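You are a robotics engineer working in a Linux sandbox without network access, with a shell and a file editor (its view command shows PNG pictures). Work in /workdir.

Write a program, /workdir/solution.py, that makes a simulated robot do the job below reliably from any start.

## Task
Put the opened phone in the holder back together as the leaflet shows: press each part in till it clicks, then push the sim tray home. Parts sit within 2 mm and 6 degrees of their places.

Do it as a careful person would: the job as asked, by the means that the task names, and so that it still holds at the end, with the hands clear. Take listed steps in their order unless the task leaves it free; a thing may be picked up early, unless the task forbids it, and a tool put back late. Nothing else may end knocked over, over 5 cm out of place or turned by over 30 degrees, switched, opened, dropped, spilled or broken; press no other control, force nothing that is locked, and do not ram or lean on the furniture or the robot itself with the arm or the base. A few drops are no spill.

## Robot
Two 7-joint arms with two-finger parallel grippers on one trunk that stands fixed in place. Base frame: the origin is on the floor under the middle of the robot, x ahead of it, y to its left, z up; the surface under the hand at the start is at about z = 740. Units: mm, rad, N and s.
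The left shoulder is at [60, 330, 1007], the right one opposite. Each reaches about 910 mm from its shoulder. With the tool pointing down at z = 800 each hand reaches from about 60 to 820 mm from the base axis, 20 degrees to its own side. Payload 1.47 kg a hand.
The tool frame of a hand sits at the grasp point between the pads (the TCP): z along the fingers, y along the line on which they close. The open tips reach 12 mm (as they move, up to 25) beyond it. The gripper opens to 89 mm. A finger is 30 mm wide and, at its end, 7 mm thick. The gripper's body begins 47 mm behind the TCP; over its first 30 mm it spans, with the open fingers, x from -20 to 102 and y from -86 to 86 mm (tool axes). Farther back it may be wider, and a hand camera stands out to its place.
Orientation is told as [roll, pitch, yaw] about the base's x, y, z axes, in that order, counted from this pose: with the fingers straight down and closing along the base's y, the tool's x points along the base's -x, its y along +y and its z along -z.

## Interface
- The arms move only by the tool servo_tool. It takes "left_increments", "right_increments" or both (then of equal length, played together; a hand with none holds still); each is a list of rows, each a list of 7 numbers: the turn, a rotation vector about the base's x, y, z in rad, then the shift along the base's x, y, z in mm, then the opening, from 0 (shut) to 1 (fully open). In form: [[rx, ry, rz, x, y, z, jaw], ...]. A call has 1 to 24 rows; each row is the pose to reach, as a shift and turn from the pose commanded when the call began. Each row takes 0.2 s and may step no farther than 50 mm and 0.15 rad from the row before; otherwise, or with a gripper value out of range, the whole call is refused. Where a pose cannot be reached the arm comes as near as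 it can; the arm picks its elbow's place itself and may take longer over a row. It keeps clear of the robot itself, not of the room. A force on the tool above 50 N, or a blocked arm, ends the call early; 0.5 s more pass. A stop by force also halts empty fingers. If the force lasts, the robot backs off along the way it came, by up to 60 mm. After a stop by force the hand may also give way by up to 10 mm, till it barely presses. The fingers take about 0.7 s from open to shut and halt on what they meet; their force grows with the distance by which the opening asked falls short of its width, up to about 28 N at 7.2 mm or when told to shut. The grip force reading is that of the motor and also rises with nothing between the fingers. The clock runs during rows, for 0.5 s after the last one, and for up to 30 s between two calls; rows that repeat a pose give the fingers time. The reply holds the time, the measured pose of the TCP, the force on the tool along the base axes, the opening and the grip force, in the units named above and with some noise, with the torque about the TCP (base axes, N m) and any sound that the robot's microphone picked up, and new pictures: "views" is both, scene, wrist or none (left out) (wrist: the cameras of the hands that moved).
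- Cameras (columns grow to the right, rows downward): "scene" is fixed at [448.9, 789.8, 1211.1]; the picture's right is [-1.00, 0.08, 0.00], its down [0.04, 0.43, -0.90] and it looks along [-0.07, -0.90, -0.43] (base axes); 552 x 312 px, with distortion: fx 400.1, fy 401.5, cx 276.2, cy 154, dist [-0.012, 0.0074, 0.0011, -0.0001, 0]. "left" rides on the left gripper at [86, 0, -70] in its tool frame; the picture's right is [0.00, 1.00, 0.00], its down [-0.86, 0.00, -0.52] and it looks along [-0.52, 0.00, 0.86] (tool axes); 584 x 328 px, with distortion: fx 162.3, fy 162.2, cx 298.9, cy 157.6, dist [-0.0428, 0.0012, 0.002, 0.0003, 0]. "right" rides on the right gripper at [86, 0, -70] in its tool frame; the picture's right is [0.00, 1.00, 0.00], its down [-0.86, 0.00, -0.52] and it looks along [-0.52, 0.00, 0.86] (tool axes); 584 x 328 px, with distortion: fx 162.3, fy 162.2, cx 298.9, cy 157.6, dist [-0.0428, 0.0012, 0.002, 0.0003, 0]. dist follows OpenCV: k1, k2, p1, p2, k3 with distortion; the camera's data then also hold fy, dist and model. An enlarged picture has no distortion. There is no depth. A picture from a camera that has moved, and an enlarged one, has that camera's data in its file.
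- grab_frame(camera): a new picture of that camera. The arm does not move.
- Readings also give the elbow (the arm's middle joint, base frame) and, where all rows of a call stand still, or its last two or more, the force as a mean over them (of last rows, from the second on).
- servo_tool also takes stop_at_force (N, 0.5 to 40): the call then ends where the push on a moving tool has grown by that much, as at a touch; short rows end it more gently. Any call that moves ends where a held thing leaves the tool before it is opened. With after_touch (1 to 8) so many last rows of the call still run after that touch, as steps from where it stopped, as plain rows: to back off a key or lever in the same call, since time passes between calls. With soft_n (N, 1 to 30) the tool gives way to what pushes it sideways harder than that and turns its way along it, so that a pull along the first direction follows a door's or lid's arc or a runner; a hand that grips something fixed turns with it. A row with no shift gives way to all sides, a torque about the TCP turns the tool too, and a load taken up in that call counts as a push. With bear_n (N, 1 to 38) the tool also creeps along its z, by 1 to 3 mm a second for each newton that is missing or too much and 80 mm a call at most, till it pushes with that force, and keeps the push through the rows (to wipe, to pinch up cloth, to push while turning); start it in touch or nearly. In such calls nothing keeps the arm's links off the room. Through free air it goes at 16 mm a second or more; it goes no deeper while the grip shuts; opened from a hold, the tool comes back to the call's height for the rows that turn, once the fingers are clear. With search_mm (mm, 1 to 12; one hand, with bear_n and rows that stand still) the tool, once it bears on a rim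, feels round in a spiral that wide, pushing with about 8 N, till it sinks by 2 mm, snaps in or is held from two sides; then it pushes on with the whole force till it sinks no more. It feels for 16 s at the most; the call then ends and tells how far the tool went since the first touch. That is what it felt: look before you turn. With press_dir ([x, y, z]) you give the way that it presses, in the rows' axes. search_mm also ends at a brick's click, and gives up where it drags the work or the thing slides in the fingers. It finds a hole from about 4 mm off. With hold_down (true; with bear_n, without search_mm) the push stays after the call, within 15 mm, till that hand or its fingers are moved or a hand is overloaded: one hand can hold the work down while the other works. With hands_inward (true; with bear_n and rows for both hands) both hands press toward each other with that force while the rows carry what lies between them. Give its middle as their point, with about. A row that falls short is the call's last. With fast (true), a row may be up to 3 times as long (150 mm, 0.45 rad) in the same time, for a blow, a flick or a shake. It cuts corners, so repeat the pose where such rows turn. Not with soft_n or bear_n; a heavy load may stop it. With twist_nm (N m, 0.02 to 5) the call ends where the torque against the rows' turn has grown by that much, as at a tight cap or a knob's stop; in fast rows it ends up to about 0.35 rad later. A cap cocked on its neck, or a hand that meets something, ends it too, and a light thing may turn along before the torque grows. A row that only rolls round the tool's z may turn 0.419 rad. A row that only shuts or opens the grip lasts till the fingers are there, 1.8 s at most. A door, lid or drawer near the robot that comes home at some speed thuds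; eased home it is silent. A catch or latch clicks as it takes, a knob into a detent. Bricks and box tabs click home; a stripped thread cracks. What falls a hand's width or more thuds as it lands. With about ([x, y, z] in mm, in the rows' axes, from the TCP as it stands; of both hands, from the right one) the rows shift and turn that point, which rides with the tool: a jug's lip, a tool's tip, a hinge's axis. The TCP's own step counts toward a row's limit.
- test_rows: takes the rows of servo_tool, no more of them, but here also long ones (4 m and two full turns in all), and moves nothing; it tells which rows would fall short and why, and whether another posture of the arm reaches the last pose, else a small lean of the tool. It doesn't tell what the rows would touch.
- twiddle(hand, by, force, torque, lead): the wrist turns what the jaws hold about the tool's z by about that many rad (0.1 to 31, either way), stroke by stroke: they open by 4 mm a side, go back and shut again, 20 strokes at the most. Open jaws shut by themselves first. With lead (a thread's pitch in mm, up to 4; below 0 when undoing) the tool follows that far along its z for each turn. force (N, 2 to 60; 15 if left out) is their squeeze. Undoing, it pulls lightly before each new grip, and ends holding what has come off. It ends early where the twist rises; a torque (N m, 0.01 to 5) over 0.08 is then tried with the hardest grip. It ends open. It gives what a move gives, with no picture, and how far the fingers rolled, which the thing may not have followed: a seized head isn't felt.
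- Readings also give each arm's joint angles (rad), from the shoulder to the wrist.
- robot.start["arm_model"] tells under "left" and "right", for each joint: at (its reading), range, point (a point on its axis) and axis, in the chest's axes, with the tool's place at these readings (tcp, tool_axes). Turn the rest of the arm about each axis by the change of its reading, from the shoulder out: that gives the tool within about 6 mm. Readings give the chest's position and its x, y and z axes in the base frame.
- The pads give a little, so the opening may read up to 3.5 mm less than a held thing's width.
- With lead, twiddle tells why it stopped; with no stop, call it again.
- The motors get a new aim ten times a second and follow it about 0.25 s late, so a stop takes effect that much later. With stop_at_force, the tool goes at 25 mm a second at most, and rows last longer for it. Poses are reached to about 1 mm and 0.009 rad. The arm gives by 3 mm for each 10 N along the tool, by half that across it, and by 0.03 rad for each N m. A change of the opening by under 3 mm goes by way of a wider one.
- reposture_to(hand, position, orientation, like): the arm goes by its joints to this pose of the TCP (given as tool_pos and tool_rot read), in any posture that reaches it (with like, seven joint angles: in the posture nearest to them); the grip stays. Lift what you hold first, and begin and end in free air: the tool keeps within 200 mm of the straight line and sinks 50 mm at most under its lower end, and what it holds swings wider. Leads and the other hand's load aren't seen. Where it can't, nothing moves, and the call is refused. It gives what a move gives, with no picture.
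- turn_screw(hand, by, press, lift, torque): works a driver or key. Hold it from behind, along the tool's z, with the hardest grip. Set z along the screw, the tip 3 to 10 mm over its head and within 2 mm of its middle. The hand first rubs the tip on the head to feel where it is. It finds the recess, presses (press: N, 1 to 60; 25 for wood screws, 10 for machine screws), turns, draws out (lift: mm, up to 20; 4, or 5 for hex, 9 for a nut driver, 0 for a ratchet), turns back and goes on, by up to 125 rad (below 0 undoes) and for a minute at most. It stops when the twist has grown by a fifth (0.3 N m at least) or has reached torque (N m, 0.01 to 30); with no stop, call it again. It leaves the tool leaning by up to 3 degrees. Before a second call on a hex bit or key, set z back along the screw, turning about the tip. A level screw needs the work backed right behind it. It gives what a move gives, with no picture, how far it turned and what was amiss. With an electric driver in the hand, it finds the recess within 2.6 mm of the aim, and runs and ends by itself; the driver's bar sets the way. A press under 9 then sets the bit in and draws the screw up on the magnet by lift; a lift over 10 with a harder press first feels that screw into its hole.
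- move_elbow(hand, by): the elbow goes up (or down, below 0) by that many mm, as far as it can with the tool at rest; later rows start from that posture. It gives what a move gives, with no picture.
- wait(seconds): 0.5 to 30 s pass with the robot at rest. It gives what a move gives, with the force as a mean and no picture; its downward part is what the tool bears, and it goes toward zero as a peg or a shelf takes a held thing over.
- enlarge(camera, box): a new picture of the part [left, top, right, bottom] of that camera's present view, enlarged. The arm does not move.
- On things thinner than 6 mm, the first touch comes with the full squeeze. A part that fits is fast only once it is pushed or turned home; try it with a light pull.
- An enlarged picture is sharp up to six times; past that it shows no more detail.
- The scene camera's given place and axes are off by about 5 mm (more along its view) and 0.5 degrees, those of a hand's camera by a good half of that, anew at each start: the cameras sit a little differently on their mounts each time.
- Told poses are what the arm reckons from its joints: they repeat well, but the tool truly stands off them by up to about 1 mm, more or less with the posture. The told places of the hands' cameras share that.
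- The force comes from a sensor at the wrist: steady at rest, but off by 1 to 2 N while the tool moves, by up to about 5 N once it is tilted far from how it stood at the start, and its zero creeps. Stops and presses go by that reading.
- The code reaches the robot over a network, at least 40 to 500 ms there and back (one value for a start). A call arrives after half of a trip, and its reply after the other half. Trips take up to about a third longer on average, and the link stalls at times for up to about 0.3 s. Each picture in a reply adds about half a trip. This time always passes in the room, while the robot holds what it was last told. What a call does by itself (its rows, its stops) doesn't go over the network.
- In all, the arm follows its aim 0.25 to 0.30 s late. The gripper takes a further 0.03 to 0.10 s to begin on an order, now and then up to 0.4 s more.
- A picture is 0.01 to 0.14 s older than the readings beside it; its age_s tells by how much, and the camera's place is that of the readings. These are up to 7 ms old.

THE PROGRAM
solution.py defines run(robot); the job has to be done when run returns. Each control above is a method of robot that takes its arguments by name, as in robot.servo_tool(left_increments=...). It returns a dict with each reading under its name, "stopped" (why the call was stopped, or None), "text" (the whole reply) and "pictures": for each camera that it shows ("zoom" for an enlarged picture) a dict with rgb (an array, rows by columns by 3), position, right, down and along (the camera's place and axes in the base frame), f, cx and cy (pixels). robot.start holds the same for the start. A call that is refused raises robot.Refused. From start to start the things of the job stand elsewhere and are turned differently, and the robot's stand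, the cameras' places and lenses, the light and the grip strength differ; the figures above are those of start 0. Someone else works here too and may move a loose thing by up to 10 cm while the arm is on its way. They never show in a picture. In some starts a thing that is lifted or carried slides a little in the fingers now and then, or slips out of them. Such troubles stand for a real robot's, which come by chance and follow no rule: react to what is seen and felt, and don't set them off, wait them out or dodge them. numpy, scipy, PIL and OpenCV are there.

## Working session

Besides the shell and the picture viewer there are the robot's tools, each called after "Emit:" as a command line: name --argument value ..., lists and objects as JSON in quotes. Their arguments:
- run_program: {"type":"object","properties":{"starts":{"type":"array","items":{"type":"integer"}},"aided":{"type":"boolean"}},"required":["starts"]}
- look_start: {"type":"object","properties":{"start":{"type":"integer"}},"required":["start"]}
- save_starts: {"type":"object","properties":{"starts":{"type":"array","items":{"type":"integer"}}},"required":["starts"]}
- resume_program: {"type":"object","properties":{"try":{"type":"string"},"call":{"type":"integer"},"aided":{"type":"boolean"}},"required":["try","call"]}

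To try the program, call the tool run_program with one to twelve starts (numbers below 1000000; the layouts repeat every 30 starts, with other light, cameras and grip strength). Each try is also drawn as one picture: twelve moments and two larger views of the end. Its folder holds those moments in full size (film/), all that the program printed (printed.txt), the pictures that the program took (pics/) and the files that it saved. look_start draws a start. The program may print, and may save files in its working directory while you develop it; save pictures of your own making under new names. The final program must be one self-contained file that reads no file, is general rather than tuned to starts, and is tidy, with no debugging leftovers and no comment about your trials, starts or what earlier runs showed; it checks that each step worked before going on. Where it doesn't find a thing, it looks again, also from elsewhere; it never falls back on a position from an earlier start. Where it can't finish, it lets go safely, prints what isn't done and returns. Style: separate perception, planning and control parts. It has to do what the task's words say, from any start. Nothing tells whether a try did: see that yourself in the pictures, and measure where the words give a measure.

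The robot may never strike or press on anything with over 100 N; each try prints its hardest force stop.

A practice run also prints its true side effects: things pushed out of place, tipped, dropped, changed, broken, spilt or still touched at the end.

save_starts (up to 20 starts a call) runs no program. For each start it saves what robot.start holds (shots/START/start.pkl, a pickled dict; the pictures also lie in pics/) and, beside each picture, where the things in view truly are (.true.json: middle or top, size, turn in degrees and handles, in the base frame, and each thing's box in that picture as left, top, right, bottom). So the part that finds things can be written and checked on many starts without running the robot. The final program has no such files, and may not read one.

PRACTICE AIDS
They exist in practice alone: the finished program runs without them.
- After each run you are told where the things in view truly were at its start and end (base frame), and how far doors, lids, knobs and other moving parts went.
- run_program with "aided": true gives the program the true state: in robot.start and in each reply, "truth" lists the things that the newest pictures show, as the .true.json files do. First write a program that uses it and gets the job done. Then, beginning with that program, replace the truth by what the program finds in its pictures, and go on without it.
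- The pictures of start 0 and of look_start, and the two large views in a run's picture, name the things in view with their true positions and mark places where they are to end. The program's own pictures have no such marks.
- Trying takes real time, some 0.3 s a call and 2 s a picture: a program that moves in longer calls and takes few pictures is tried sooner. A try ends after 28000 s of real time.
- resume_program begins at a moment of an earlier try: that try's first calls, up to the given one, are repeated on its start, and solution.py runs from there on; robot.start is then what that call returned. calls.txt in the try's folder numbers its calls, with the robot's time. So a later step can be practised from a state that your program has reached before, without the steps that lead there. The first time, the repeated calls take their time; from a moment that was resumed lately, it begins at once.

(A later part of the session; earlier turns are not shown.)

```bash
cd /workdir; cat src/f_locate.py src/g_plan.py
```

```text
SHAPES = {name: Shape(slabs) for name, slabs in LOOKS.items()}
OVER = at(roll=np.pi)

LYING = (20, 20, 0.02, 1e-3, 1e-3, 0.5)  # spreads of a pose: flat, at a known height
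FLAT = (5, 5, 5, 1e-3, 1e-3, 0.3)        # flat, at any height
LOOSE = (5, 5, 5, 0.3, 0.3, 0.3)         # lying anyhow
TILTS = (0.5, 0.95, 1.45)


def side_shown(view, shape, pose):
    """The side of a shape at a pose that the camera sees, and that side's frame in the shape's."""
    return (shape, at()) if pose.read(view.camera.origin)[2] > 0 else (shape.underside(), OVER)


def locate(view, name, guess, radius, swing, freedom=LYING, count=3):
    """The best match of the named thing within `radius` and `swing` of the guess."""
    shape, side = side_shown(view, SHAPES[name], guess)
    starts = search(view, shape, guess * side, radius, swing, count)
    match = best(fit([view], shape, start, guess * side if swing < 1 and radius < 20 else start, freedom) for start in starts)
    return match._replace(pose=match.pose * side)


def blots(view, earlier, shape, plane, radius, wanted):
    """The wanted points of a plane where something of the shape's colours has turned up since an earlier picture, or,
    with no such picture, stands out from its surroundings."""
    image, shown = view.plan(plane, radius, 1.0)
    rows, columns = np.mgrid[-radius:radius + 1, -radius:radius + 1]
    shown &= wanted(plane.place(np.stack([columns, rows, 0 * rows], -1)))
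    size = int(np.clip(min(shape.body.length, shape.body.width), 7, 30))
    if earlier:
        ground, known = earlier.plan(plane, radius, 1.0)
        shown &= known
    else:
        ground = cv2.medianBlur(np.clip(image, 0, 255).astype(np.uint8), 4 * size + 1).astype(np.float32)
    now, ground, near = np.sqrt(abs(image)), np.sqrt(abs(ground)), np.ones((3, 3))
    change = np.maximum(np.maximum(now - cv2.dilate(ground, near), cv2.erode(ground, near) - now), 0)
    alike = np.min([np.linalg.norm(tint(image) - tint(s.colour), axis=2) for s in shape.slabs], axis=0) < 0.08
    sharp, was_sharp = (np.linalg.norm(cv2.morphologyEx(plan, cv2.MORPH_GRADIENT, near), axis=2) for plan in (now, ground))
    outlined = cv2.dilate(sharp - cv2.dilate(was_sharp, near), np.ones((size, size))) > 1  # shadows have soft edges
    merit = cv2.GaussianBlur(np.minimum(np.linalg.norm(change, axis=2), 1.5) * alike * outlined * shown, (0, 0), size / 3)
    while merit.max() > 0.22:
        labels = cv2.connectedComponents((merit > merit.max() / 2).astype(np.uint8))[1]
        blot = labels == labels.flat[merit.argmax()]
        note("blot", merit.max(), plane.place([columns[blot].mean(), rows[blot].mean(), 0]))
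        yield plane.place([columns[blot].mean(), rows[blot].mean(), 0])
        merit[cv2.dilate(blot.astype(np.uint8), np.ones((2 * size, 2 * size))) > 0] = 0


def refit(views, shape, starts, reaches):
    """The best match from any of these poses: a flat one, unless a tilted one is clearly better."""
    flat = best(fit(views, shape, start.levelled(), start.levelled(), FLAT, reaches) for start in starts)
    loose = best(fit(views, shape, start, start, LOOSE, reaches) for start in (flat.pose, *starts))
    return loose if loose.score > flat.score + 0.06 else flat


def crossing(views, first, second):
    """The second of two poses, each seen in one picture, moved to where the two lines of sight meet."""
    eyes = [view.camera.origin for view in views]
    rays = np.column_stack([first.origin - eyes[0], eyes[1] - second.origin])
    return Frame(eyes[1] - np.linalg.lstsq(rays, eyes[1] - eyes[0], rcond=None)[0][1] * rays[:, 1], second.axes)


def recognise(view, shape, point):
    """The best match of a shape that lies anyhow near a point."""
    radius, sight = 8 + 0.5 * shape.radius, (view.camera.origin - point) / np.linalg.norm(view.camera.origin - point)
    flat = refit([view], shape, search(view, shape, at(*point), radius, np.pi, 3), (8, 5, 3, 3))
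    if flat.score > 0.85:
        return flat
    planes = [at(*point, yaw, tilt) for tilt in TILTS for yaw in np.linspace(0, 2 * np.pi, 1 + int(14 * np.sin(tilt)), False)]
    starts = [start for plane in planes if plane.axes[:, 2] @ sight > 0.3
              for start in search(view, shape, plane, radius, np.pi, 2)]
    tilted = best(fit([view], shape, start, start, LOOSE, (14, 8, 4)) for start in starts)
    tilted = fit([view], shape, tilted.pose, tilted.pose, LOOSE)
    return tilted if tilted.score > flat.score + 0.06 else flat


def tray_overhang(view, phone):
    """How far the sim tray stands out of the phone, in a picture taken along the phone's side."""
    cell = 0.25
    plan, _ = view.plan(phone * at(TRAY.seat.origin[0], -SIDE - 10, 0.7), 72, cell)
    teal = np.linalg.norm(tint(plan) - tint(TEAL), axis=2) < np.linalg.norm(tint(plan) - tint(NAVY), axis=2)
    extent, aside = (teal | (plan.mean(2) > 150)).sum(0) * cell, abs(np.arange(-72, 73)) * cell
    return np.median(extent[aside < 6]) - np.median(extent[(aside > 10) & (aside < 14)])


def phone_with(parts):
    """The marks by which the phone is known while these parts are in it."""
    slabs = list(LOOKS["battery bed"])
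    for part in (part for part in parts if part is not RIBBON):
        u, v, z = part.seat.origin
        foot = PHONE_BACK if part is COVER else None
        for s in SHAPES[part.name].slabs:
            slabs.append(s._replace(u=s.u + u, v=s.v + v, bottom=foot or max(s.bottom + z, WALL), top=s.top + z))
            foot = None
    return Shape(slabs)


def unhidden(points, eye, gap, held, half):
    """Which points the camera at `eye` sees past the fingers and a held thing of that half size, in the hand's frame."""
    def meet(plane):
        lens, ends = plane.read(eye), plane.read(points)
        return (lens + (ends - lens) * (lens[2] / np.maximum(lens[2] - ends[:, 2:], 1)))[:, :2]

    x, y = meet(at(z=-tip_depth(gap))).T
    behind_fingers = (x > -18) & (abs(y) < gap / 2 + 20 + 0.5 * x)
    behind_thing = np.all(abs(meet(held)) < np.add(half, 5), axis=1)
    return (x > -102) & (x < 70) & (abs(y) < 150 + x / 2) & ~behind_fingers & ~behind_thing


def white_of(view):
    """The colour of the table in a picture, scaled to a mean of one."""
    plan, shown = view.plan(at(*view.camera.origin[:2], TABLE).shifted([120, 0, 0]), 60, 5)
    colours = plan[shown]
    pale = colours[colours.min(1) >= np.percentile(colours.min(1), 60)]
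    white = np.median(pale, axis=0)
    return white / white.mean()


def calibrate(views, phone, floor):
    """The camera's mount and the phone's pose, from views of the battery bed at several yaws and its felt height."""
    bed, count = SHAPES["battery bed"], len(views)
    traces = [Trace(view, bed, locate(view, "battery bed", phone, 16, 0.06, (9, 9, 9, .02, .02, .1)).pose, 3)
              for view in views]

    def errors(x):
        mount, pose, slips = x[:6], at(x[6], x[7], floor, x[8]), x[9:].reshape(count, 3)
        seen = [t.errors(pose, t.view.told.nudged(mount).shifted(slip)) for t, slip in zip(traces, slips)]
        return np.concatenate([*seen, slips.ravel() / 0.15, mount[:3] / 8, mount[3:] / 0.005])

    x = np.concatenate([np.zeros(6), phone.origin[:2], [phone.yaw], np.zeros(3 * count)])
    x = least_squares(errors, x, x_scale="jac", loss="soft_l1").x
    result = least_squares(errors, x, x_scale="jac", loss="cauchy")
    x = result.x
    return x[:6], at(x[6], x[7], floor, x[8]), np.mean(abs(result.fun) < 1)


# ---------------------------------------------------------------------------------------------------------------------
# Planning
# ---------------------------------------------------------------------------------------------------------------------

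FINGER = 15.0  # half the width of a finger
OPEN = 88.8    # the widest opening
LEANS = np.radians(np.arange(0, 35, 2))
PRESS_LEAN = 0.35
PINCH_LEANS = np.radians([48, 38, 0, -30, 56, 63])

# hand:  the hand's pose in the part's frame
# width: the part's width between the pads
# slack: how far short of that pose the fingers may come to rest, when they are to go down till they touch
Grip = namedtuple("Grip", "hand width slack")


class Trouble(Exception):
    """A step that did not work."""


class Lost(Trouble):
    """A part that a search did not find."""


def tip_depth(gap):
    """How far the fingertips reach beyond the TCP."""
    return np.interp(gap, [0, 8.1, 18.1, 35.9, 58.1, 75.8, OPEN], [24.3, 24.9, 25.1, 24.1, 21.3, 16.8, 12.2])


CORNER = np.array([0.5 - FINGER, 0, -tip_depth(0)])  # the corner of the shut fingertips that feels and presses


def hand_points(gap):
    """Points on the fingers, under the gripper's body and round the wrist."""
    section = [(x, 0) for x in range(-15, 16, 3)] + list(product((-FINGER, 0, FINGER), range(4, 45, 5)))
    fingers = [(x, side * (gap / 2 + share * (6.5 + up / 3.5)), up - tip_depth(gap))
               for x, up in section for side in (-1, 1) for share in (0.1, 0.55, 1)]
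    body = list(product(np.linspace(-102, 20, 7), np.linspace(-86, 86, 9), [47]))
    wrist = [(75 * np.cos(angle), 75 * np.sin(angle), 150) for angle in np.arange(12) * np.pi / 6]
    return np.array(fingers + body + wrist)


def box_points(shape, scale=1.0, margin=0.0, count=2):
    """A grid over the underside and the top of the box round a shape."""
    u, v = (np.linspace(-1, 1, count) * (scale * half + margin) for half in shape.half)
    return np.array(list(product(u, v, (shape.heights.min(), shape.heights.max()))))


class Relief:
    """A map, in cells of 1 mm, of how high the things stand that the hands have to keep clear of."""

    SPAN = 600

    def __init__(self, phone, mat, side, fitted, waiting):
        self.phone, self.corner = phone, phone.origin[:2] - self.SPAN
        self.map = np.full((2 * self.SPAN, 2 * self.SPAN), phone.origin[2] - PHONE_FLOOR)
        self.add(phone, HOLDER)
        self.add(mat, SHAPES[f"{side} mat"].slabs)
        for part in PARTS:
            slabs, body = SHAPES[part.name].slabs, SHAPES[part.name].body
            if part in fitted:
                self.add(phone * part.seat, slabs)
            if part.side == side:
                pedestal = body._replace(length=PEDESTAL * body.length, width=PEDESTAL * body.width, corner=0, top=0)
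                self.add(mat * part.rest, slabs if part in waiting else [pedestal])
        self.map = cv2.dilate(self.map, np.ones((3, 3)))

    def cells(self, points):
        return tuple(np.clip(np.round(points[:, :2] - self.corner).astype(int), 0, 2 * self.SPAN - 1).T)

    def add(self, frame, slabs):
        size = int(max(np.hypot(abs(s.u) + s.length / 2, abs(s.v) + s.width / 2) for s in slabs)) + 1
        points = np.mgrid[-size:size + 1, -size:size + 1, :1].reshape(3, -1).T + frame.origin
        owner = slab_at(slabs, frame.read(points)[:, :2])
        cells, tops = self.cells(points[owner >= 0]), np.array([s.top for s in slabs])[owner[owner >= 0]]
        self.map[cells] = np.maximum(self.map[cells], frame.origin[2] + tops)

    def height(self, points):
        return self.map[self.cells(np.atleast_2d(points))]

    def sighted(self, eye, point):
        """Where the line of sight through a point comes down to a thing that lies on the relief."""
        heights = self.phone.origin[2] + np.arange(15, -PHONE_FLOOR, -1)
        line = eye + np.outer((heights - eye[2]) / (point[2] - eye[2]), point - eye)
        return line[np.argmax(heights < self.height(line) + 3)]

    def clearance(self, hand, gap):
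        """How far the hand is above everything; a hand that would stand in the leaflet has none."""
        points = hand.place(hand_points(gap))
        beyond = self.phone.read(points)[:, 0] - LEAFLET - 0.4 * (points[:, 2] - self.phone.origin[2])
        return (points[:, 2] - self.height(points)).min() if beyond.max() < 0 else -np.inf


class Reach:
    """Which poses an arm takes at ease: the elbow up and a little bent, the wrist short of its stops."""

    TWIST = (0.2, 5.3)

    def __init__(self, start, side):
        model = start["arm_model"][side]
        shoulder, elbow, wrist = (np.array(model["point"][i]) for i in (1, 3, 5))
        self.shoulder = np.array(start["chest position"]) + shoulder @ np.array(start["chest axes"])
        self.length = np.linalg.norm(elbow - shoulder) + np.linalg.norm(wrist - elbow) - 12
        self.tool = abs((wrist - model["tcp"]) @ model["tool_axes"][2])
        self.offset = np.sqrt(np.sum((wrist - model["tcp"]) ** 2) - self.tool ** 2)
        self.outward = 1 if side == "left" else -1

    def bearing(self, point):
        return np.arctan2(point[1] - self.shoulder[1], point[0] - self.shoulder[0])

    def twist(self, pose):
        """How far the wrist is turned from its first stop, where the camera is on the shoulder's side."""
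        return wrap(self.outward * (pose.yaw - self.bearing(pose.origin)) - 2.8) + 2.8

    def yaw(self, pose):
        """The pose's yaw, counted within the turn that the wrist allows."""
        return self.bearing(pose.origin) + self.outward * self.twist(pose)

    def facing(self, point, yaw=0.0):
        """A level frame at the point, turned as nearly to the yaw as the wrist allows."""
        twist = np.clip(self.twist(at(*point, yaw)), self.TWIST[0] + 0.1, self.TWIST[1] - 0.1)
        return at(*point, self.bearing(point) + self.outward * twist)

    def allows(self, *poses):
        for pose in poses:
            x, y, z = pose.read(self.shoulder)
            span = np.hypot(z - self.tool, np.hypot(x, y) - self.offset)
            if span > self.length or not self.TWIST[0] < self.twist(pose) < self.TWIST[1]:
                return False
        return True

    def serves(self, pose):
        """Whether the hand can come down to the pose from above."""
        return self.allows(pose, pose.raised(25))

    def nearest(self, pose):
        """The pose, moved toward the shoulder if it is out of reach, or away from it if the arm would be cramped."""
        away = turn(self.bearing(pose.origin))[:, 0]
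        pose = pose.shifted(away * max(450 - (pose.origin - self.shoulder) @ away, 0))
        return next(filter(self.allows, (pose.shifted(-back * away) for back in range(0, 400, 5))), pose)

    def lean_to(self, spot, place, least=0.0):
        """The hand pose that brings a spot of the hand to a level frame, leaning outward no more than it must.

        A hand that is to lean by some least angle leans about its closing line alone.
        """
        toward = at(yaw=0 if least else self.bearing(place.origin) - place.yaw)
        for lean in np.maximum(LEANS, least):
            pose = place * toward * at(pitch=-lean) * toward.inverse() * at(*-np.array(spot))
            if self.serves(pose):
                return pose
        raise Trouble("it is out of reach")


def turns_of(part):
    """The turns after which a part looks as before."""
    count = part.symmetry or 8
    return [at(yaw=2 * np.pi * k / count) for k in range(count)]


def offset(part, pose, place):
    """The part's pose in the frame of a place, turned as nearly like it as its symmetry allows."""
    local = place.inverse() * pose
    rest = wrap(local.yaw, 2 * np.pi / part.symmetry) if part.symmetry else 0
    return local * at(yaw=rest - local.yaw)


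def lies_at(part, pose, place, distance, tilt):
    local = offset(part, pose, place)
    return np.hypot(*local.origin[:2]) < distance and abs(local.yaw) < 0.25 and local.tilt < tilt


def grips_of(part):
    """The ways to take a part from its pedestal, the best first. Leaning fingers hold it near their low corner."""
    body = SHAPES[part.name].body
    leans = LEANS[LEANS > 0.5] if part is RIBBON else LEANS
    for half_turn, lean, quarters, sign in product((0, 2), leans, part.grips, (-1, 1)):
        width = body.length if quarters % 2 else body.width
        hold = at(*part.hold, (quarters + half_turn) * QUARTER)
        if part is not TRAY:
            hand = hold * at(pitch=sign * lean) * at(-sign * (FINGER - 3) * (lean > 0))
        elif half_turn == 0 and lean < 0.25:
            hand = (hold * at(-FINGER) * at(pitch=sign * lean) * at(FINGER)).raised(sign * lean * FINGER + lean * 5)
        else:
            continue
        yield Grip(hand * at(z=tip_depth(width)), width, 0)


def plan_grip(reach, part, pose, goal):
    """A grip with which the arm reaches both the part on its pedestal and the pose where it is let go."""
    for grip in grips_of(part):
        if reach.serves(pose * grip.hand) and reach.serves(goal * grip.hand):
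            return grip
    raise Trouble("no grip reaches both the part and its place")


def pinches_of(reach, relief, part, pose):
    """The ways to take a part that lies anyhow, by the low corners of the fingers; the best come first."""
    shape = SHAPES[part.name]
    body = shape.body
    thickness = body.top - body.bottom
    depth = max(thickness + 1, 3.8)
    yaws = np.arange(4) * QUARTER if part.symmetry else np.arange(8) * QUARTER / 2
    for share, lean, yaw in product((0, 0.35, -0.35, 0.65, -0.65) if part.symmetry else (0,), PINCH_LEANS, yaws):
        width, length = abs(turn(yaw)[:2, :2].T @ [body.length, body.width])[::-1] if part.symmetry else [body.width] * 2
        middle = pose * at(body.u, body.v, body.bottom + thickness / 2, yaw)
        across = middle.axes[:, 1]
        if abs(across[2]) > 0.5 or np.ptp(pose.place(shape.outline) @ across) > min(width + 1, OPEN - 9):
            continue
        ahead = np.cross(across, [0, 0, 1]) / np.hypot(*across[:2])
        level = Frame(middle.place([share * length / 2, 0, 0]), np.column_stack([ahead, across, np.cross(ahead, across)]))
        corner = at(-np.sign(lean) * FINGER, 0, tip_depth(width))
        hand = level * at(z=thickness / 2 - depth) * at(pitch=lean) * corner
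        slack = depth - (min(2.8, thickness - 0.7) if lean else 2.8)
        opened, shut = (relief.clearance(hand, width + extra) for extra in (6, 1))
        if reach.serves(hand) and opened > -slack and shut > min(opened, 0) - 0.8:
            yield Grip(pose.inverse() * hand, width, slack)


def plan_pinches(reach, relief, part, pose, place):
    """Pinches, each with the turn of the place that it can bring the part to, or else with None."""
    pinches = list(pinches_of(reach, relief, part, pose))
    goals = [place] if part is TRAY else [place * turned for turned in turns_of(part)]
    direct = [(grip, goal) for grip in pinches for goal in goals if grip.hand.tilt < 1
              and reach.serves(goal * grip.hand) and relief.clearance(goal * grip.hand, grip.width + 2) > -7.5]
    return direct or [(grip, None) for grip in sorted(pinches, key=lambda grip: laying(part, grip.hand)[1])]


def laying(part, hand):
    """How a part, with the hand at that pose in its frame, is laid on flat ground.

    Gives the edge on which it comes down, as a frame whose x points away from the part, and how steeply it then stands.
    """
    shape, options = SHAPES[part.name], []
    points = hand.place(hand_points(0))
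    for sign in (1, -1):
        across = at(yaw=np.arctan2(-sign * hand.axes[0, 1], sign * hand.axes[1, 1]))
        hinge = across * at(across.read(shape.outline)[:, 0].max())
        for angle in np.radians(np.arange(0, 150, 3)):
            tipped = hinge * at(pitch=angle) * hinge.inverse()
            if (tipped * hand).tilt < 1.12 and tipped.place(points)[:, 2].min() > (0 if angle > 0.6 else -5):
                options.append((hinge, angle))
                break
    return min(options, key=lambda option: option[1], default=(at(), np.pi))


def free_places(relief, part, mat, near, yaw):
    """Poses on the mat where the part would lie flat with room round it, the nearest to a point and a yaw first."""
    shape, body = SHAPES[part.name], SHAPES[f"{part.side} mat"].body
    support = np.vstack([box_points(shape, 0.5, count=5), box_points(shape, 0, 8, 3)])
    room = box_points(shape, 1, 9, 15)
    spots = mat.place([(u, v, 0) for u in np.arange(20, body.length, 10) - body.length / 2
                       for v in np.arange(20, body.width, 10) - body.width / 2])
    for step in (0, 1, -1, 2, -2, 3, -3, 4):
        for spot in sorted(spots, key=lambda spot: np.linalg.norm((spot - near)[:2])):
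            place = at(*spot[:2], relief.height(spot)[0], yaw + step * QUARTER / 2)
            under, around = (relief.height(place.place(points)) - place.origin[2] for points in (support, room))
            if under.min() > -0.5 and around.max() < 0.5 and place.origin[2] > mat.origin[2] + 2:
                yield place


def ledges(mat, part):
    """Frames at the edges of the pedestals that are empty by that part's turn, with x pointing onto the pedestal."""
    for owner, quarter in product(PARTS[:PARTS.index(part) + 1], range(4)):
        if owner.side == part.side:
            yield mat * owner.rest * at(yaw=quarter * QUARTER) * at(-PEDESTAL * SHAPES[owner.name].half[quarter % 2])


def plan_laying(reach, relief, mat, part, hand, held, gap):
    """Where to put the held part down: the hand's pose then, and the pose in which the part will come to rest.

    It is laid on the mat, right side up. Where the hand cannot turn it that far, it is stood on its edge, to be
    pinched anew; that takes a ledge, for the fingers to reach down beside.
    """
    def options():
        if thickness > 2.5 and angle > np.arctan2(2 * np.linalg.norm(hinge.origin), thickness + 1) - 0.1:
            for steep, ledge in product(QUARTER + np.array([0, 0.08, 0.16]), list(ledges(mat, part))):
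                yield ledge * at(2.5), steep, QUARTER
        for place in free_places(relief, part, mat, hand.origin, relief.phone.yaw):
            yield place * hinge, angle, 0

    hinge, angle = laying(part, held.inverse())
    thickness = SHAPES[part.name].body.top - SHAPES[part.name].body.bottom
    for foot, steep, final in options():
        goal, place = foot * at(pitch=steep) * hinge.inverse() * held.inverse(), foot * at(pitch=final) * hinge.inverse()
        if reach.serves(goal) and relief.clearance(goal, gap + 8) > (-0.5 if steep > 0.6 else -5):
            if not final or any(laying(part, grip.hand)[1] < 0.8 for grip in pinches_of(reach, relief, part, place)):
                return goal, place
    raise Trouble("there is no room to lay it down")


def shoves_along(reach, relief, shape, pose, way):
    """The pushes along a level frame's x, ever longer, for which both the fingers and the part have room."""
    points, inner = way.read(pose.place(box_points(shape, count=15))), pose.place(box_points(shape, 1, -2, 15))
    x, _, z = points[abs(points[:, 1]) < 7].T
    step = 1.5 + max((relief.height(inner) - inner[:, 2]).max(), 0)
    for pitch in (-PRESS_LEAN, PRESS_LEAN, 0.6):
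        corner = way * at(x.min() - 5, 0, z[x < x.min() + 2].max(), np.pi * (pitch < 0))
        hand, overlap = corner * at(pitch=pitch) * at(-np.sign(pitch) * FINGER, 0, tip_depth(0)), 6
        for run in range(0, 100, 5):
            shift, ahead = (run + 5) * way.axes[:, 0], inner + run * way.axes[:, 0]
            overlap = min(overlap, *(relief.clearance(end, 0) for end in (hand, hand.shifted(shift))))
            blocked = np.any(relief.height(ahead) > ahead[:, 2] + step) or relief.phone.read(ahead)[:, 0].max() > LEAFLET - 50
            if blocked or overlap < 0.8 or not reach.serves(hand) or not reach.serves(hand.shifted(shift)):
                break
            if run % 15 == 10:
                yield hand.raised(-overlap), shift


def plan_shoves(reach, relief, part, pose):
    """The ways to push a part to where it can be pinched, or else toward the robot: the hand's pose and the shift."""
    def merit(shove):
        pinches = len(list(islice(pinches_of(reach, relief, part, pose.shifted(shove[1])), 6)))
        return 20 * pinches - np.linalg.norm(shove[1]) / 5 if pinches else -shove[1][0] / 20 - 5

    shape, level = SHAPES[part.name], pose.axes[:, np.argmin(abs(pose.axes[2, :2]))]
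    yaws = np.arctan2(level[1], level[0]) + np.arange(0, 4, 1 if part.symmetry else 0.5) * QUARTER
    ways = [list(shoves_along(reach, relief, shape, pose, at(*pose.place(box_points(shape)).mean(0), yaw))) for yaw in yaws]
    return sorted((max(shoves, key=merit) for shoves in ways if shoves), key=merit, reverse=True)
```

```bash
cd /workdir; cat src/h_arm.py src/i_job.py
```

```text
# ---------------------------------------------------------------------------------------------------------------------
# Control
# ---------------------------------------------------------------------------------------------------------------------

class Progress:
    """What both hands know: roughly where the phone is, what is in it, and how many clicks are still to be heard."""

    def __init__(self):
        self.phone, self.fitted = at(560, 0), []
        self.owed = self.pops = 0

    def hear(self, reply):
        sounds = " ".join(line for line in reply.get("text", "").splitlines() if line.startswith("heard"))
        if sounds:
            note("   !", sounds)
        self.pops += sounds.count("pop")
        self.owed += sounds.count("pop") - sounds.count("snap") - sounds.count("click")


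class Arm:
    """One arm with its gripper and camera."""

    def __init__(self, robot, side, progress):
        self.robot, self.side, self.progress = robot, side, progress
        self.reach = Reach(robot.start, side)
        self.take(robot.start)
        self.aim, self.opening = self.pose, self.gap
        self.lens = View(robot.start["pictures"][side])
        self.eye, self.pictures = self.pose.inverse() * self.lens.told, 1
        self.mount, self.white = np.zeros(6), white_of(self.lens)

    def order(self, control, **arguments):
        try:
            reply = control(**arguments)
        except self.robot.Refused as refusal:
            raise Trouble(f"the robot refused a move ({refusal})")
        self.progress.hear(reply)
        return reply

    def take(self, reply):
        self.reply = reply
        self.pose = at(*self.read("tool_pos"), *self.read("tool_rot")[::-1])

    def read(self, name):
        return np.array(self.reply[f"{self.side}_{name}"], float)

    @property
    def gap(self):
        return float(self.read("finger_gap"))

    @property
    def grips(self):
        return self.read("grip_force") > 1.5 and self.gap > 3

    def holds(self, width):
        return self.grips and -2.5 < self.gap - width < 1.5

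    def is_at(self, pose, distance):
        miss = pose.step_to(self.pose)
        return np.linalg.norm(miss[:3]) < distance and np.linalg.norm(miss[3:]) < 0.015 + distance / 150

    def play(self, poses, openings=None, **options):
        """Send poses as the rows of one call. Tells whether something stopped the hand."""
        rows = [[*Rotation.from_matrix(pose.axes @ self.aim.axes.T).as_rotvec().tolist(),
                 *(pose.origin - self.aim.origin).tolist(), float(opening / OPEN)]
                for pose, opening in zip(poses, openings or [self.opening] * len(poses))]
        self.take(self.order(self.robot.servo_tool, **{f"{self.side}_increments": rows}, **options))
        stopped = self.reply["stopped"]
        if stopped and "stop_at_force" not in options or not stopped and not self.is_at(poses[-1], 8):
            note("   !", stopped, poses[-1].step_to(self.pose), self.gap, self.read("joint angles"))
        self.aim = poses[-1] if not stopped and self.is_at(poses[-1], 8) else self.pose
        if stopped and "left the tool" in stopped:
            raise Trouble("it left the fingers")
        return bool(stopped)

    def unwind(self, pose):
        """Go to a pose in free air by the joints, into the plain posture with the elbow up."""
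        like = [-self.reach.outward * self.reach.bearing(pose.origin), 0.4, 0, 1.9, 0, 1, self.reach.twist(pose) - np.pi]
        self.take(self.order(self.robot.reposture_to, hand=self.side, position=pose.origin.tolist(),
                             orientation=Rotation.from_matrix(pose.axes).as_euler("xyz").tolist(),
                             like=[float(angle) for angle in like]))
        self.aim = self.pose

    def path(self, start, goal, pace):
        """Poses from start to goal, at most `pace` mm apart, turning the way that the wrist allows."""
        first, last = (np.array([*pose.origin, self.reach.yaw(pose),
                                 *Rotation.from_matrix(pose.axes @ turn(-pose.yaw)).as_rotvec()]) for pose in (start, goal))
        shift, swing, tilt = (np.linalg.norm(change) for change in np.split(last - first, [3, 4]))
        steps = np.linspace(first, last, int(max(shift / pace, (swing + tilt) / 0.13)) + 2)[1:]
        return [Frame(step[:3], Rotation.from_rotvec(step[4:]).as_matrix() @ turn(step[3])) for step in steps]

    def move(self, *goals, pace=40, opening=None, rest=1, **options):
        """Go through the goals in straight lines, as far as the arm follows. Tells whether something stopped it."""
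        if opening is not None:
            self.opening = float(np.clip(opening, 0, OPEN))
        poses = [pose for start, goal in zip((self.aim, *goals), goals) for pose in self.path(start, goal, pace)]
        poses += poses[-1:] * rest
        for rows in np.array_split(poses, (len(poses) - 1) // 22 + 1):
            stopped = self.play(list(rows), **options)
            if self.aim is not rows[-1]:
                break
        return stopped

    def travel(self, goal, floor, load, opening=None):
        """Go up till the hand and the points of its load are above the floor, then across, and down to the goal."""
        def clear(pose):
            return pose.raised(max(floor - pose.place(points)[:, 2].min(), 0))

        def glide(*goals, **options):
            if self.move(*goals, pace=pace, **options):
                raise Trouble("the hand met something on its way")

        points, pace = np.vstack([hand_points(0), *load]), 20 if load else 30
        if opening not in (None, self.opening) and not self.is_at(clear(self.pose), 5):
            glide(clear(self.aim), rest=0)
        glide(*map(clear, [self.aim, *self.path(self.aim, goal, pace - 1)]), opening=opening)
        if not self.is_at(clear(goal), 6) or not load and abs(self.read("joint angles")[0]) > 2.2:
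            note("* unwinding", self.read("joint angles"), clear(goal).step_to(self.pose))
            glide(clear(self.aim).raised(40))
            self.unwind(clear(goal).raised(40))
        for _ in range(3):
            if self.is_at(goal, 1):
                return
            if not self.is_at(self.aim, 1):
                self.aim = self.pose
            glide(goal, **{"stop_at_force": 7} if goal.origin[2] < clear(goal).origin[2] - 12 else {})
        if not self.is_at(goal, 3):
            raise Trouble("the arm does not get there")

    def ease_fingers(self, opening):
        """Move the fingers slowly: shut at speed, they tip a thin part over."""
        openings = [*np.linspace(self.opening, opening, 13)[1:], opening, opening]
        self.opening = opening
        self.play([self.aim] * len(openings), openings)

    def feel(self, shift, force=2.0, pace=0.8):
        """Creep by the shift till the push has grown by the force. Tells whether it did."""
        return self.move(self.aim.shifted(shift), pace=pace, rest=0, stop_at_force=force)

    def settle(self, goal, tolerance, hop=(0, 0, 3)):
        """The arm lands with some scatter: hop off and land again till it is within the tolerances of the goal."""
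        aim = goal
        for _ in range(8):
            miss = self.pose.origin - goal.origin
            if np.all(abs(miss) <= tolerance):
                break
            aim = aim.shifted(-0.3 * miss)
            if self.move(aim.shifted(hop), aim, pace=4, stop_at_force=4):
                break

    def view(self, picture):
        """The camera's told place is steadier than the hand's, so each picture also tells where the hand is."""
        view = View(picture, self.mount, self.white)
        self.pictures += 1
        self.eye = self.eye.nudged(self.eye.step_to(self.pose.inverse() * view.told) / self.pictures)
        self.pose = view.told * self.eye.inverse()
        return view

    def look_around(self):
        return self.view(self.order(self.robot.grab_frame, camera=self.side)["pictures"][self.side])

    def look(self, pose, radius):
        """An enlarged picture of what lies within the radius of a pose."""
        return self.look_at(pose.place([radius * turn(angle)[:, 0] for angle in np.arange(8) * np.pi / 4]))

    def look_at(self, points, margin=0):
        """An enlarged picture of some points."""
        pixels = self.lens.project(points, (self.pose * self.eye).nudged(self.mount))
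        size = self.lens.size * np.clip(((np.ptp(pixels, axis=0) + 2 * margin) / self.lens.size).max(), 1 / 6, 1)
        corner = np.clip((pixels.min(0) + pixels.max(0) - size) / 2, 0, self.lens.size - size)
        box = [*corner.tolist(), *(corner + size).tolist()]
        return self.view(self.order(self.robot.enlarge, camera=self.side, box=box)["pictures"]["zoom"])


# ---------------------------------------------------------------------------------------------------------------------
# The job: finding things
# ---------------------------------------------------------------------------------------------------------------------

MISS = {}


def note(*words):
    pass


class Finder:
    """Finds things with one arm. The two arms reckon places a little differently, so each keeps its own measurements."""

    def __init__(self, robot, side, progress):
        self.arm, self.progress = Arm(robot, side, progress), progress
        self.reach = self.arm.reach
        self.rest = self.reach.facing((540, 450 * self.reach.outward, TABLE + 170))
        self.phone = self.mat = None
        self.part = None         # the part being worked on
        self.whereabouts = None  # where it was last, once it is off its pedestal
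        self.held = None         # its pose in the hand's frame, while it is held
        self.overviews = {}      # the mat and the phone, as they were before each part was picked up

    @property
    def table(self):
        return TABLE if self.phone is None else self.phone.origin[2] - PHONE_FLOOR

    @property
    def shape(self):
        return SHAPES[self.part.name]

    @property
    def seat(self):
        return self.phone * self.part.seat

    def relief(self):
        return Relief(self.phone, self.mat, self.arm.side, self.progress.fitted, PARTS[PARTS.index(self.part) + 1:])

    def go(self, goal, opening=None):
        """Travel clear above everything on the table."""
        load = [self.held.place(box_points(self.shape))] if self.held else []
        self.arm.travel(goal, self.table + (43 if load else 51), load, opening)

    def park(self):
        self.go(self.rest, OPEN)

    def view_from(self, point, height, yaw=0.0):
        """Bring the open hand over a point, or as near to that as it reaches upright."""
        self.go(self.reach.nearest(self.reach.facing((point[0], point[1], self.table + height), yaw)), OPEN)

    def face(self, point, distance, yaw=0.0):
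        """Point the open hand at a point, from that far above it."""
        self.go(self.reach.lean_to((0, 0, -distance), self.reach.facing(point, yaw)), OPEN)

    def touch(self, point, slack, force=2.0, yaw=0.0):
        """Lower a corner of the shut fingers onto a point whose height is known within the slack. Gives its height."""
        pose = self.reach.lean_to(CORNER, self.reach.facing(point, yaw), PRESS_LEAN)
        self.go(pose.raised(slack + 6), 0)
        self.arm.move(pose.raised(slack), pace=4, stop_at_force=4)
        if not self.arm.feel([0, 0, -2 * slack], force):
            raise Trouble("the fingers felt nothing there")
        return self.arm.pose.place(CORNER)[2]

    def survey(self, name, z, near, yaw=0.0):
        """Find the phone or a mat in wide pictures, from several places if need be."""
        centre = near
        for shift in ((-120, 0), (-120, 0), (-200, 90), (-200, -90), (0, 0), (-60, 120), (-60, -120)):
            self.view_from(at(*centre[:2], 0, yaw).place([*shift, 0]), 230, yaw)
            match = locate(self.arm.look_around(), name, at(*near[:2], z), 260, np.pi, count=5)
            note("survey", name, match)
            if match.score > 0.55 and match.colour > 0.55:
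                return match.pose
            centre = match.pose.origin if centre is near else near
        raise Trouble(f"the {name} is not to be seen")

    def measure_phone(self):
        """Find the phone, and from it how the camera sits on the hand."""
        arm = self.arm
        for swing in (0, 0.25, -0.25):
            rough = self.progress.phone = self.survey("phone", TABLE + PHONE_FLOOR, self.progress.phone.origin)
            views = []
            for back, height, yaw in ((95, 130, 0), (13, 90, 2.5), (13, 90, 1.0), (13, 90, -0.7)):
                self.view_from(rough.place([-back, 0, 0]), height, (yaw + swing) * self.reach.outward)
                views.append(arm.look(rough * at(-13), 52))
            seen = locate(views[-1], "battery bed", rough, 16, 0.06, (9, 9, 9, 1e-3, 1e-3, 0.1)).pose
            mount, phone, agreement = calibrate(views, rough, self.touch(seen.place([-30, 0, 0]), 10))
            note("phone", phone, mount * [1, 1, 1, 1e3, 1e3, 1e3], agreement)
            if agreement > 0.75:
                arm.mount, self.phone = mount, phone
                return
        raise Trouble("the pictures of the phone do not agree")

    def marks_in_sight(self, hand, part, gap):
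        """The phone's marks that are not hidden with the hand and the part at these poses in the phone's frame."""
        marks, eye = phone_with(self.progress.fitted), self.arm.eye.nudged(self.arm.mount).origin
        half = self.shape.body.length / 2, self.shape.body.width / 2
        shown = marks.only(lambda points: unhidden(hand.read(points), eye, gap, hand.inverse() * part, half))
        return shown if len(shown.points) > 0.3 * len(marks.points) else None

    def refresh_phone(self, marks):
        """Measure the phone anew, since the arm's reckoning shifts with its posture. Tells whether it was seen."""
        view = self.arm.look_at(self.phone.place(marks.outline), 8)
        starts = [self.phone * at(u, v) for u, v in ((0, 0), (2.5, 0), (-2.5, 0), (0, 2.5), (0, -2.5))]
        match = max((fit([view], marks, start, self.phone, (3, 3, 3, 0.003, 0.003, 0.01)) for start in starts),
                    key=lambda match: match.score)
        note("approach", self.part.name, match, view, self.phone, dict(shown=marks.outline, n=len(self.progress.fitted)), self.arm.read("joint angles")[:3])
        if match.score > 0.5:
            self.phone = match.pose.levelled()
        return match.score > 0.5

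    def inspect(self, guess):
        """Look closely at the part's pedestal, and feel how high the part lies. Gives its pose, or None."""
        part = self.part
        self.face(guess.origin, 55)
        view = self.arm.look(guess, self.shape.radius + 10)
        match = locate(view, part.name, guess, 10, 0.12 if part.symmetry else 0, (20, 20, 1, 1e-3, 1e-3, 0.5))
        note("inspect", part.name, match, view, guess)
        if not convincing(match):
            return None
        pose = view.slide(match.pose, self.touch(match.pose.place(part.crown), 4.5) - part.crown[2])
        note("felt", pose.origin[2] - self.table, "seen", match.pose.origin[2] - self.table)
        pose = fit([view], self.shape, pose, pose, LYING).pose
        self.mat = self.mat.shifted(pose.origin - guess.origin)
        return pose

    def find_on_mat(self):
        """The pose of the part on its pedestal, or None. Where it is not, the mat may have been moved."""
        pose = self.mat and self.inspect(self.mat * self.part.rest)
        if pose is None:
            last = self.mat or self.phone.shifted([0, 240 * self.reach.outward, 0])
            seen = self.survey(f"{self.arm.side} mat", self.table, last.origin, QUARTER * self.reach.outward)
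            self.mat = seen * at(yaw=wrap(seen.yaw - last.yaw, QUARTER) + last.yaw - seen.yaw)
            pose = self.inspect(self.mat * self.part.rest)
        return pose

    def find_in_phone(self, yaw):
        """The pose of the part where it lies over its place with about that yaw, or None."""
        self.face(self.seat.origin, 55)
        guess = (self.seat * at(yaw=yaw - self.seat.yaw)).raised(1.2)
        view = self.arm.look(guess, self.shape.radius + 8)
        match = locate(view, self.part.name, guess, 6, 0.15 if self.part.symmetry else 0, (5, 5, 0.4, 0.08, 0.08, 0.2))
        note("in phone", self.part.name, match, view, guess)
        return match.pose if convincing(match) else None

    def overlook(self):
        """A picture of the mat, the phone and all that lies round them."""
        middle = at(*(self.phone.origin + self.mat.origin)[:2] / 2, self.table)
        self.face(middle.origin + [25, 0, 0], 240)
        return middle, self.arm.look_at(middle.place(list(product((-150, 170), (-230, 230), [0]))))

    def confirm(self, shape, pose):
        """Look closely at what may be the shape, from two sides. Gives its pose, or None if it is something else."""
        toward = np.arctan2(*-pose.axes[1::-1, 2]) if pose.tilt > 0.5 else 0.7 * self.reach.outward
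        views = []
        for swing in (-0.7, 0.7):
            self.face([*pose.origin[:2], max(pose.origin[2], self.table + 8)], 55, toward + swing)
            views.append(self.arm.look(at(*pose.origin), shape.radius + 14))
            starts = [pose, *search(views[-1], shape, pose, 14, 0.2, 2)]
            match = refit(views[-1:], shape, starts, (8, 5, 3, 3))
            note("confirm", self.part.name, match, views[-1], pose, dict(under=shape is not self.shape))
            if not convincing(match):
                return None
            pose, first = match.pose, pose
        match = refit(views, shape, [crossing(views, first, pose)], (8, 5, 3, 3))
        note("* both", self.part.name, match, match.pose.origin[2] - self.table, np.degrees(match.pose.tilt))
        return match.pose if match.score > 0.5 and match.colour > (0.62 if match.pose.tilt < 0.9 else 0.2) else None

    def identify(self, point):
        """The pose of the part if it lies near the point, on its top, its back or its side; else None."""
        for yaw in np.array([0, 2.1, 4.2]) * self.reach.outward:
            self.face([*point[:2], max(point[2], self.table + 8)], 55 + self.shape.radius / 2, yaw)
            view, scores = self.arm.look(at(*point), self.shape.radius + 18), []
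            for shape, side in ((self.shape, at()), (self.shape.underside(), OVER)):
                match = recognise(view, shape, point)
                note("suspect", self.part.name, match, view, np.degrees(match.pose.tilt), dict(under=side is OVER, point=point))
                pose = match.score > 0.68 and convincing(match) and self.confirm(shape, match.pose)
                if pose:
                    return pose * side
                scores.append(match.score * (match.colour > 0.1))
            if max(scores) < 0.5:
                break
        return None

    def suspects(self, point):
        """Where the part may have got to: first where something has changed, then where something stands out."""
        def spots(earlier, plane, radius, covered):
            def wanted(points):
                hidden = np.any([view.covers(frame, half, points) for frame, half in covered], axis=0)
                return ~hidden & (self.phone.read(points)[..., 0] < LEAFLET - 40)

            found = blots(view, earlier, self.shape, plane.raised(9), radius, wanted)
            return [self.relief().sighted(view.camera.origin, spot) for spot in islice(found, 2)]

        def pedestals(parts):
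            return [(self.mat * part.rest, SHAPES[part.name].half + 3) for part in parts if part.side == self.arm.side]

        index, phone = PARTS.index(self.part), (self.phone.raised(RIM), (84, 40))
        if self.overviews:
            middle, view = self.overlook()
            note("hunt", self.part.name, view)
            seen = locate(view, f"{self.arm.side} mat", self.mat, 110, 0.6)
            note("mat", seen, self.mat)
            if convincing(seen) and np.hypot(*(seen.pose.origin - self.mat.origin)[:2]) > 4:
                self.mat = seen.pose
            if index in self.overviews:
                yield from spots(self.overviews[index], middle, 300, pedestals([self.part]))
            else:
                yield from spots(self.overviews[min(self.overviews)], middle, 300, [phone, *pedestals(PARTS[:index + 1])])
        for spot in (point, (self.mat * self.part.rest).origin):
            yield [*spot[:2], self.relief().height(spot)[0] + 2]
        bolts = [(self.phone * at(0, v, -20), (8, 8)) for v in (-72, 72)]
        for yaw in (QUARTER * self.reach.outward, 0):
            self.face([*point[:2], self.table], 260, yaw)
            view = self.arm.look(at(*point[:2], self.table), 200)
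            note("hunt", self.part.name, view)
            yield from spots(None, at(*point[:2], self.table), 200, [phone, *bolts, *pedestals(PARTS[index + 1:])])

    def hunt(self, point):
        """The pose of the part, which was last known to be at a point."""
        tried = []
        for spot in map(np.array, self.suspects(point)):
            if all(np.linalg.norm((spot - other)[:2]) > 6 for other in tried):
                tried.append(spot)
                pose = self.identify(spot)
                if pose:
                    return pose
        raise Lost("it is nowhere to be seen")

    def see_in_hand(self, grip):
        """See how the part sits between the fingers. It may have slid down in them."""
        if not self.arm.holds(grip.width):
            raise Trouble("it left the fingers")
        guess = self.arm.pose * self.held
        view = self.arm.look(guess, self.shape.radius + 6)
        along = 1.5 - abs(self.held.axes[1, :2])
        firm, slid = (locate(view, self.part.name, guess, 5, 0, (*along * give, 0.7 * give, 0.1, 0.1, 0.02)) for give in (1, 4))
        match = slid if slid.score > firm.score + 0.08 else firm
        note("in hand", self.part.name, match, view, guess, "slid" * (match is slid))
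        if match.score > 0.5:
            self.held = self.arm.pose.inverse() * match.pose
```

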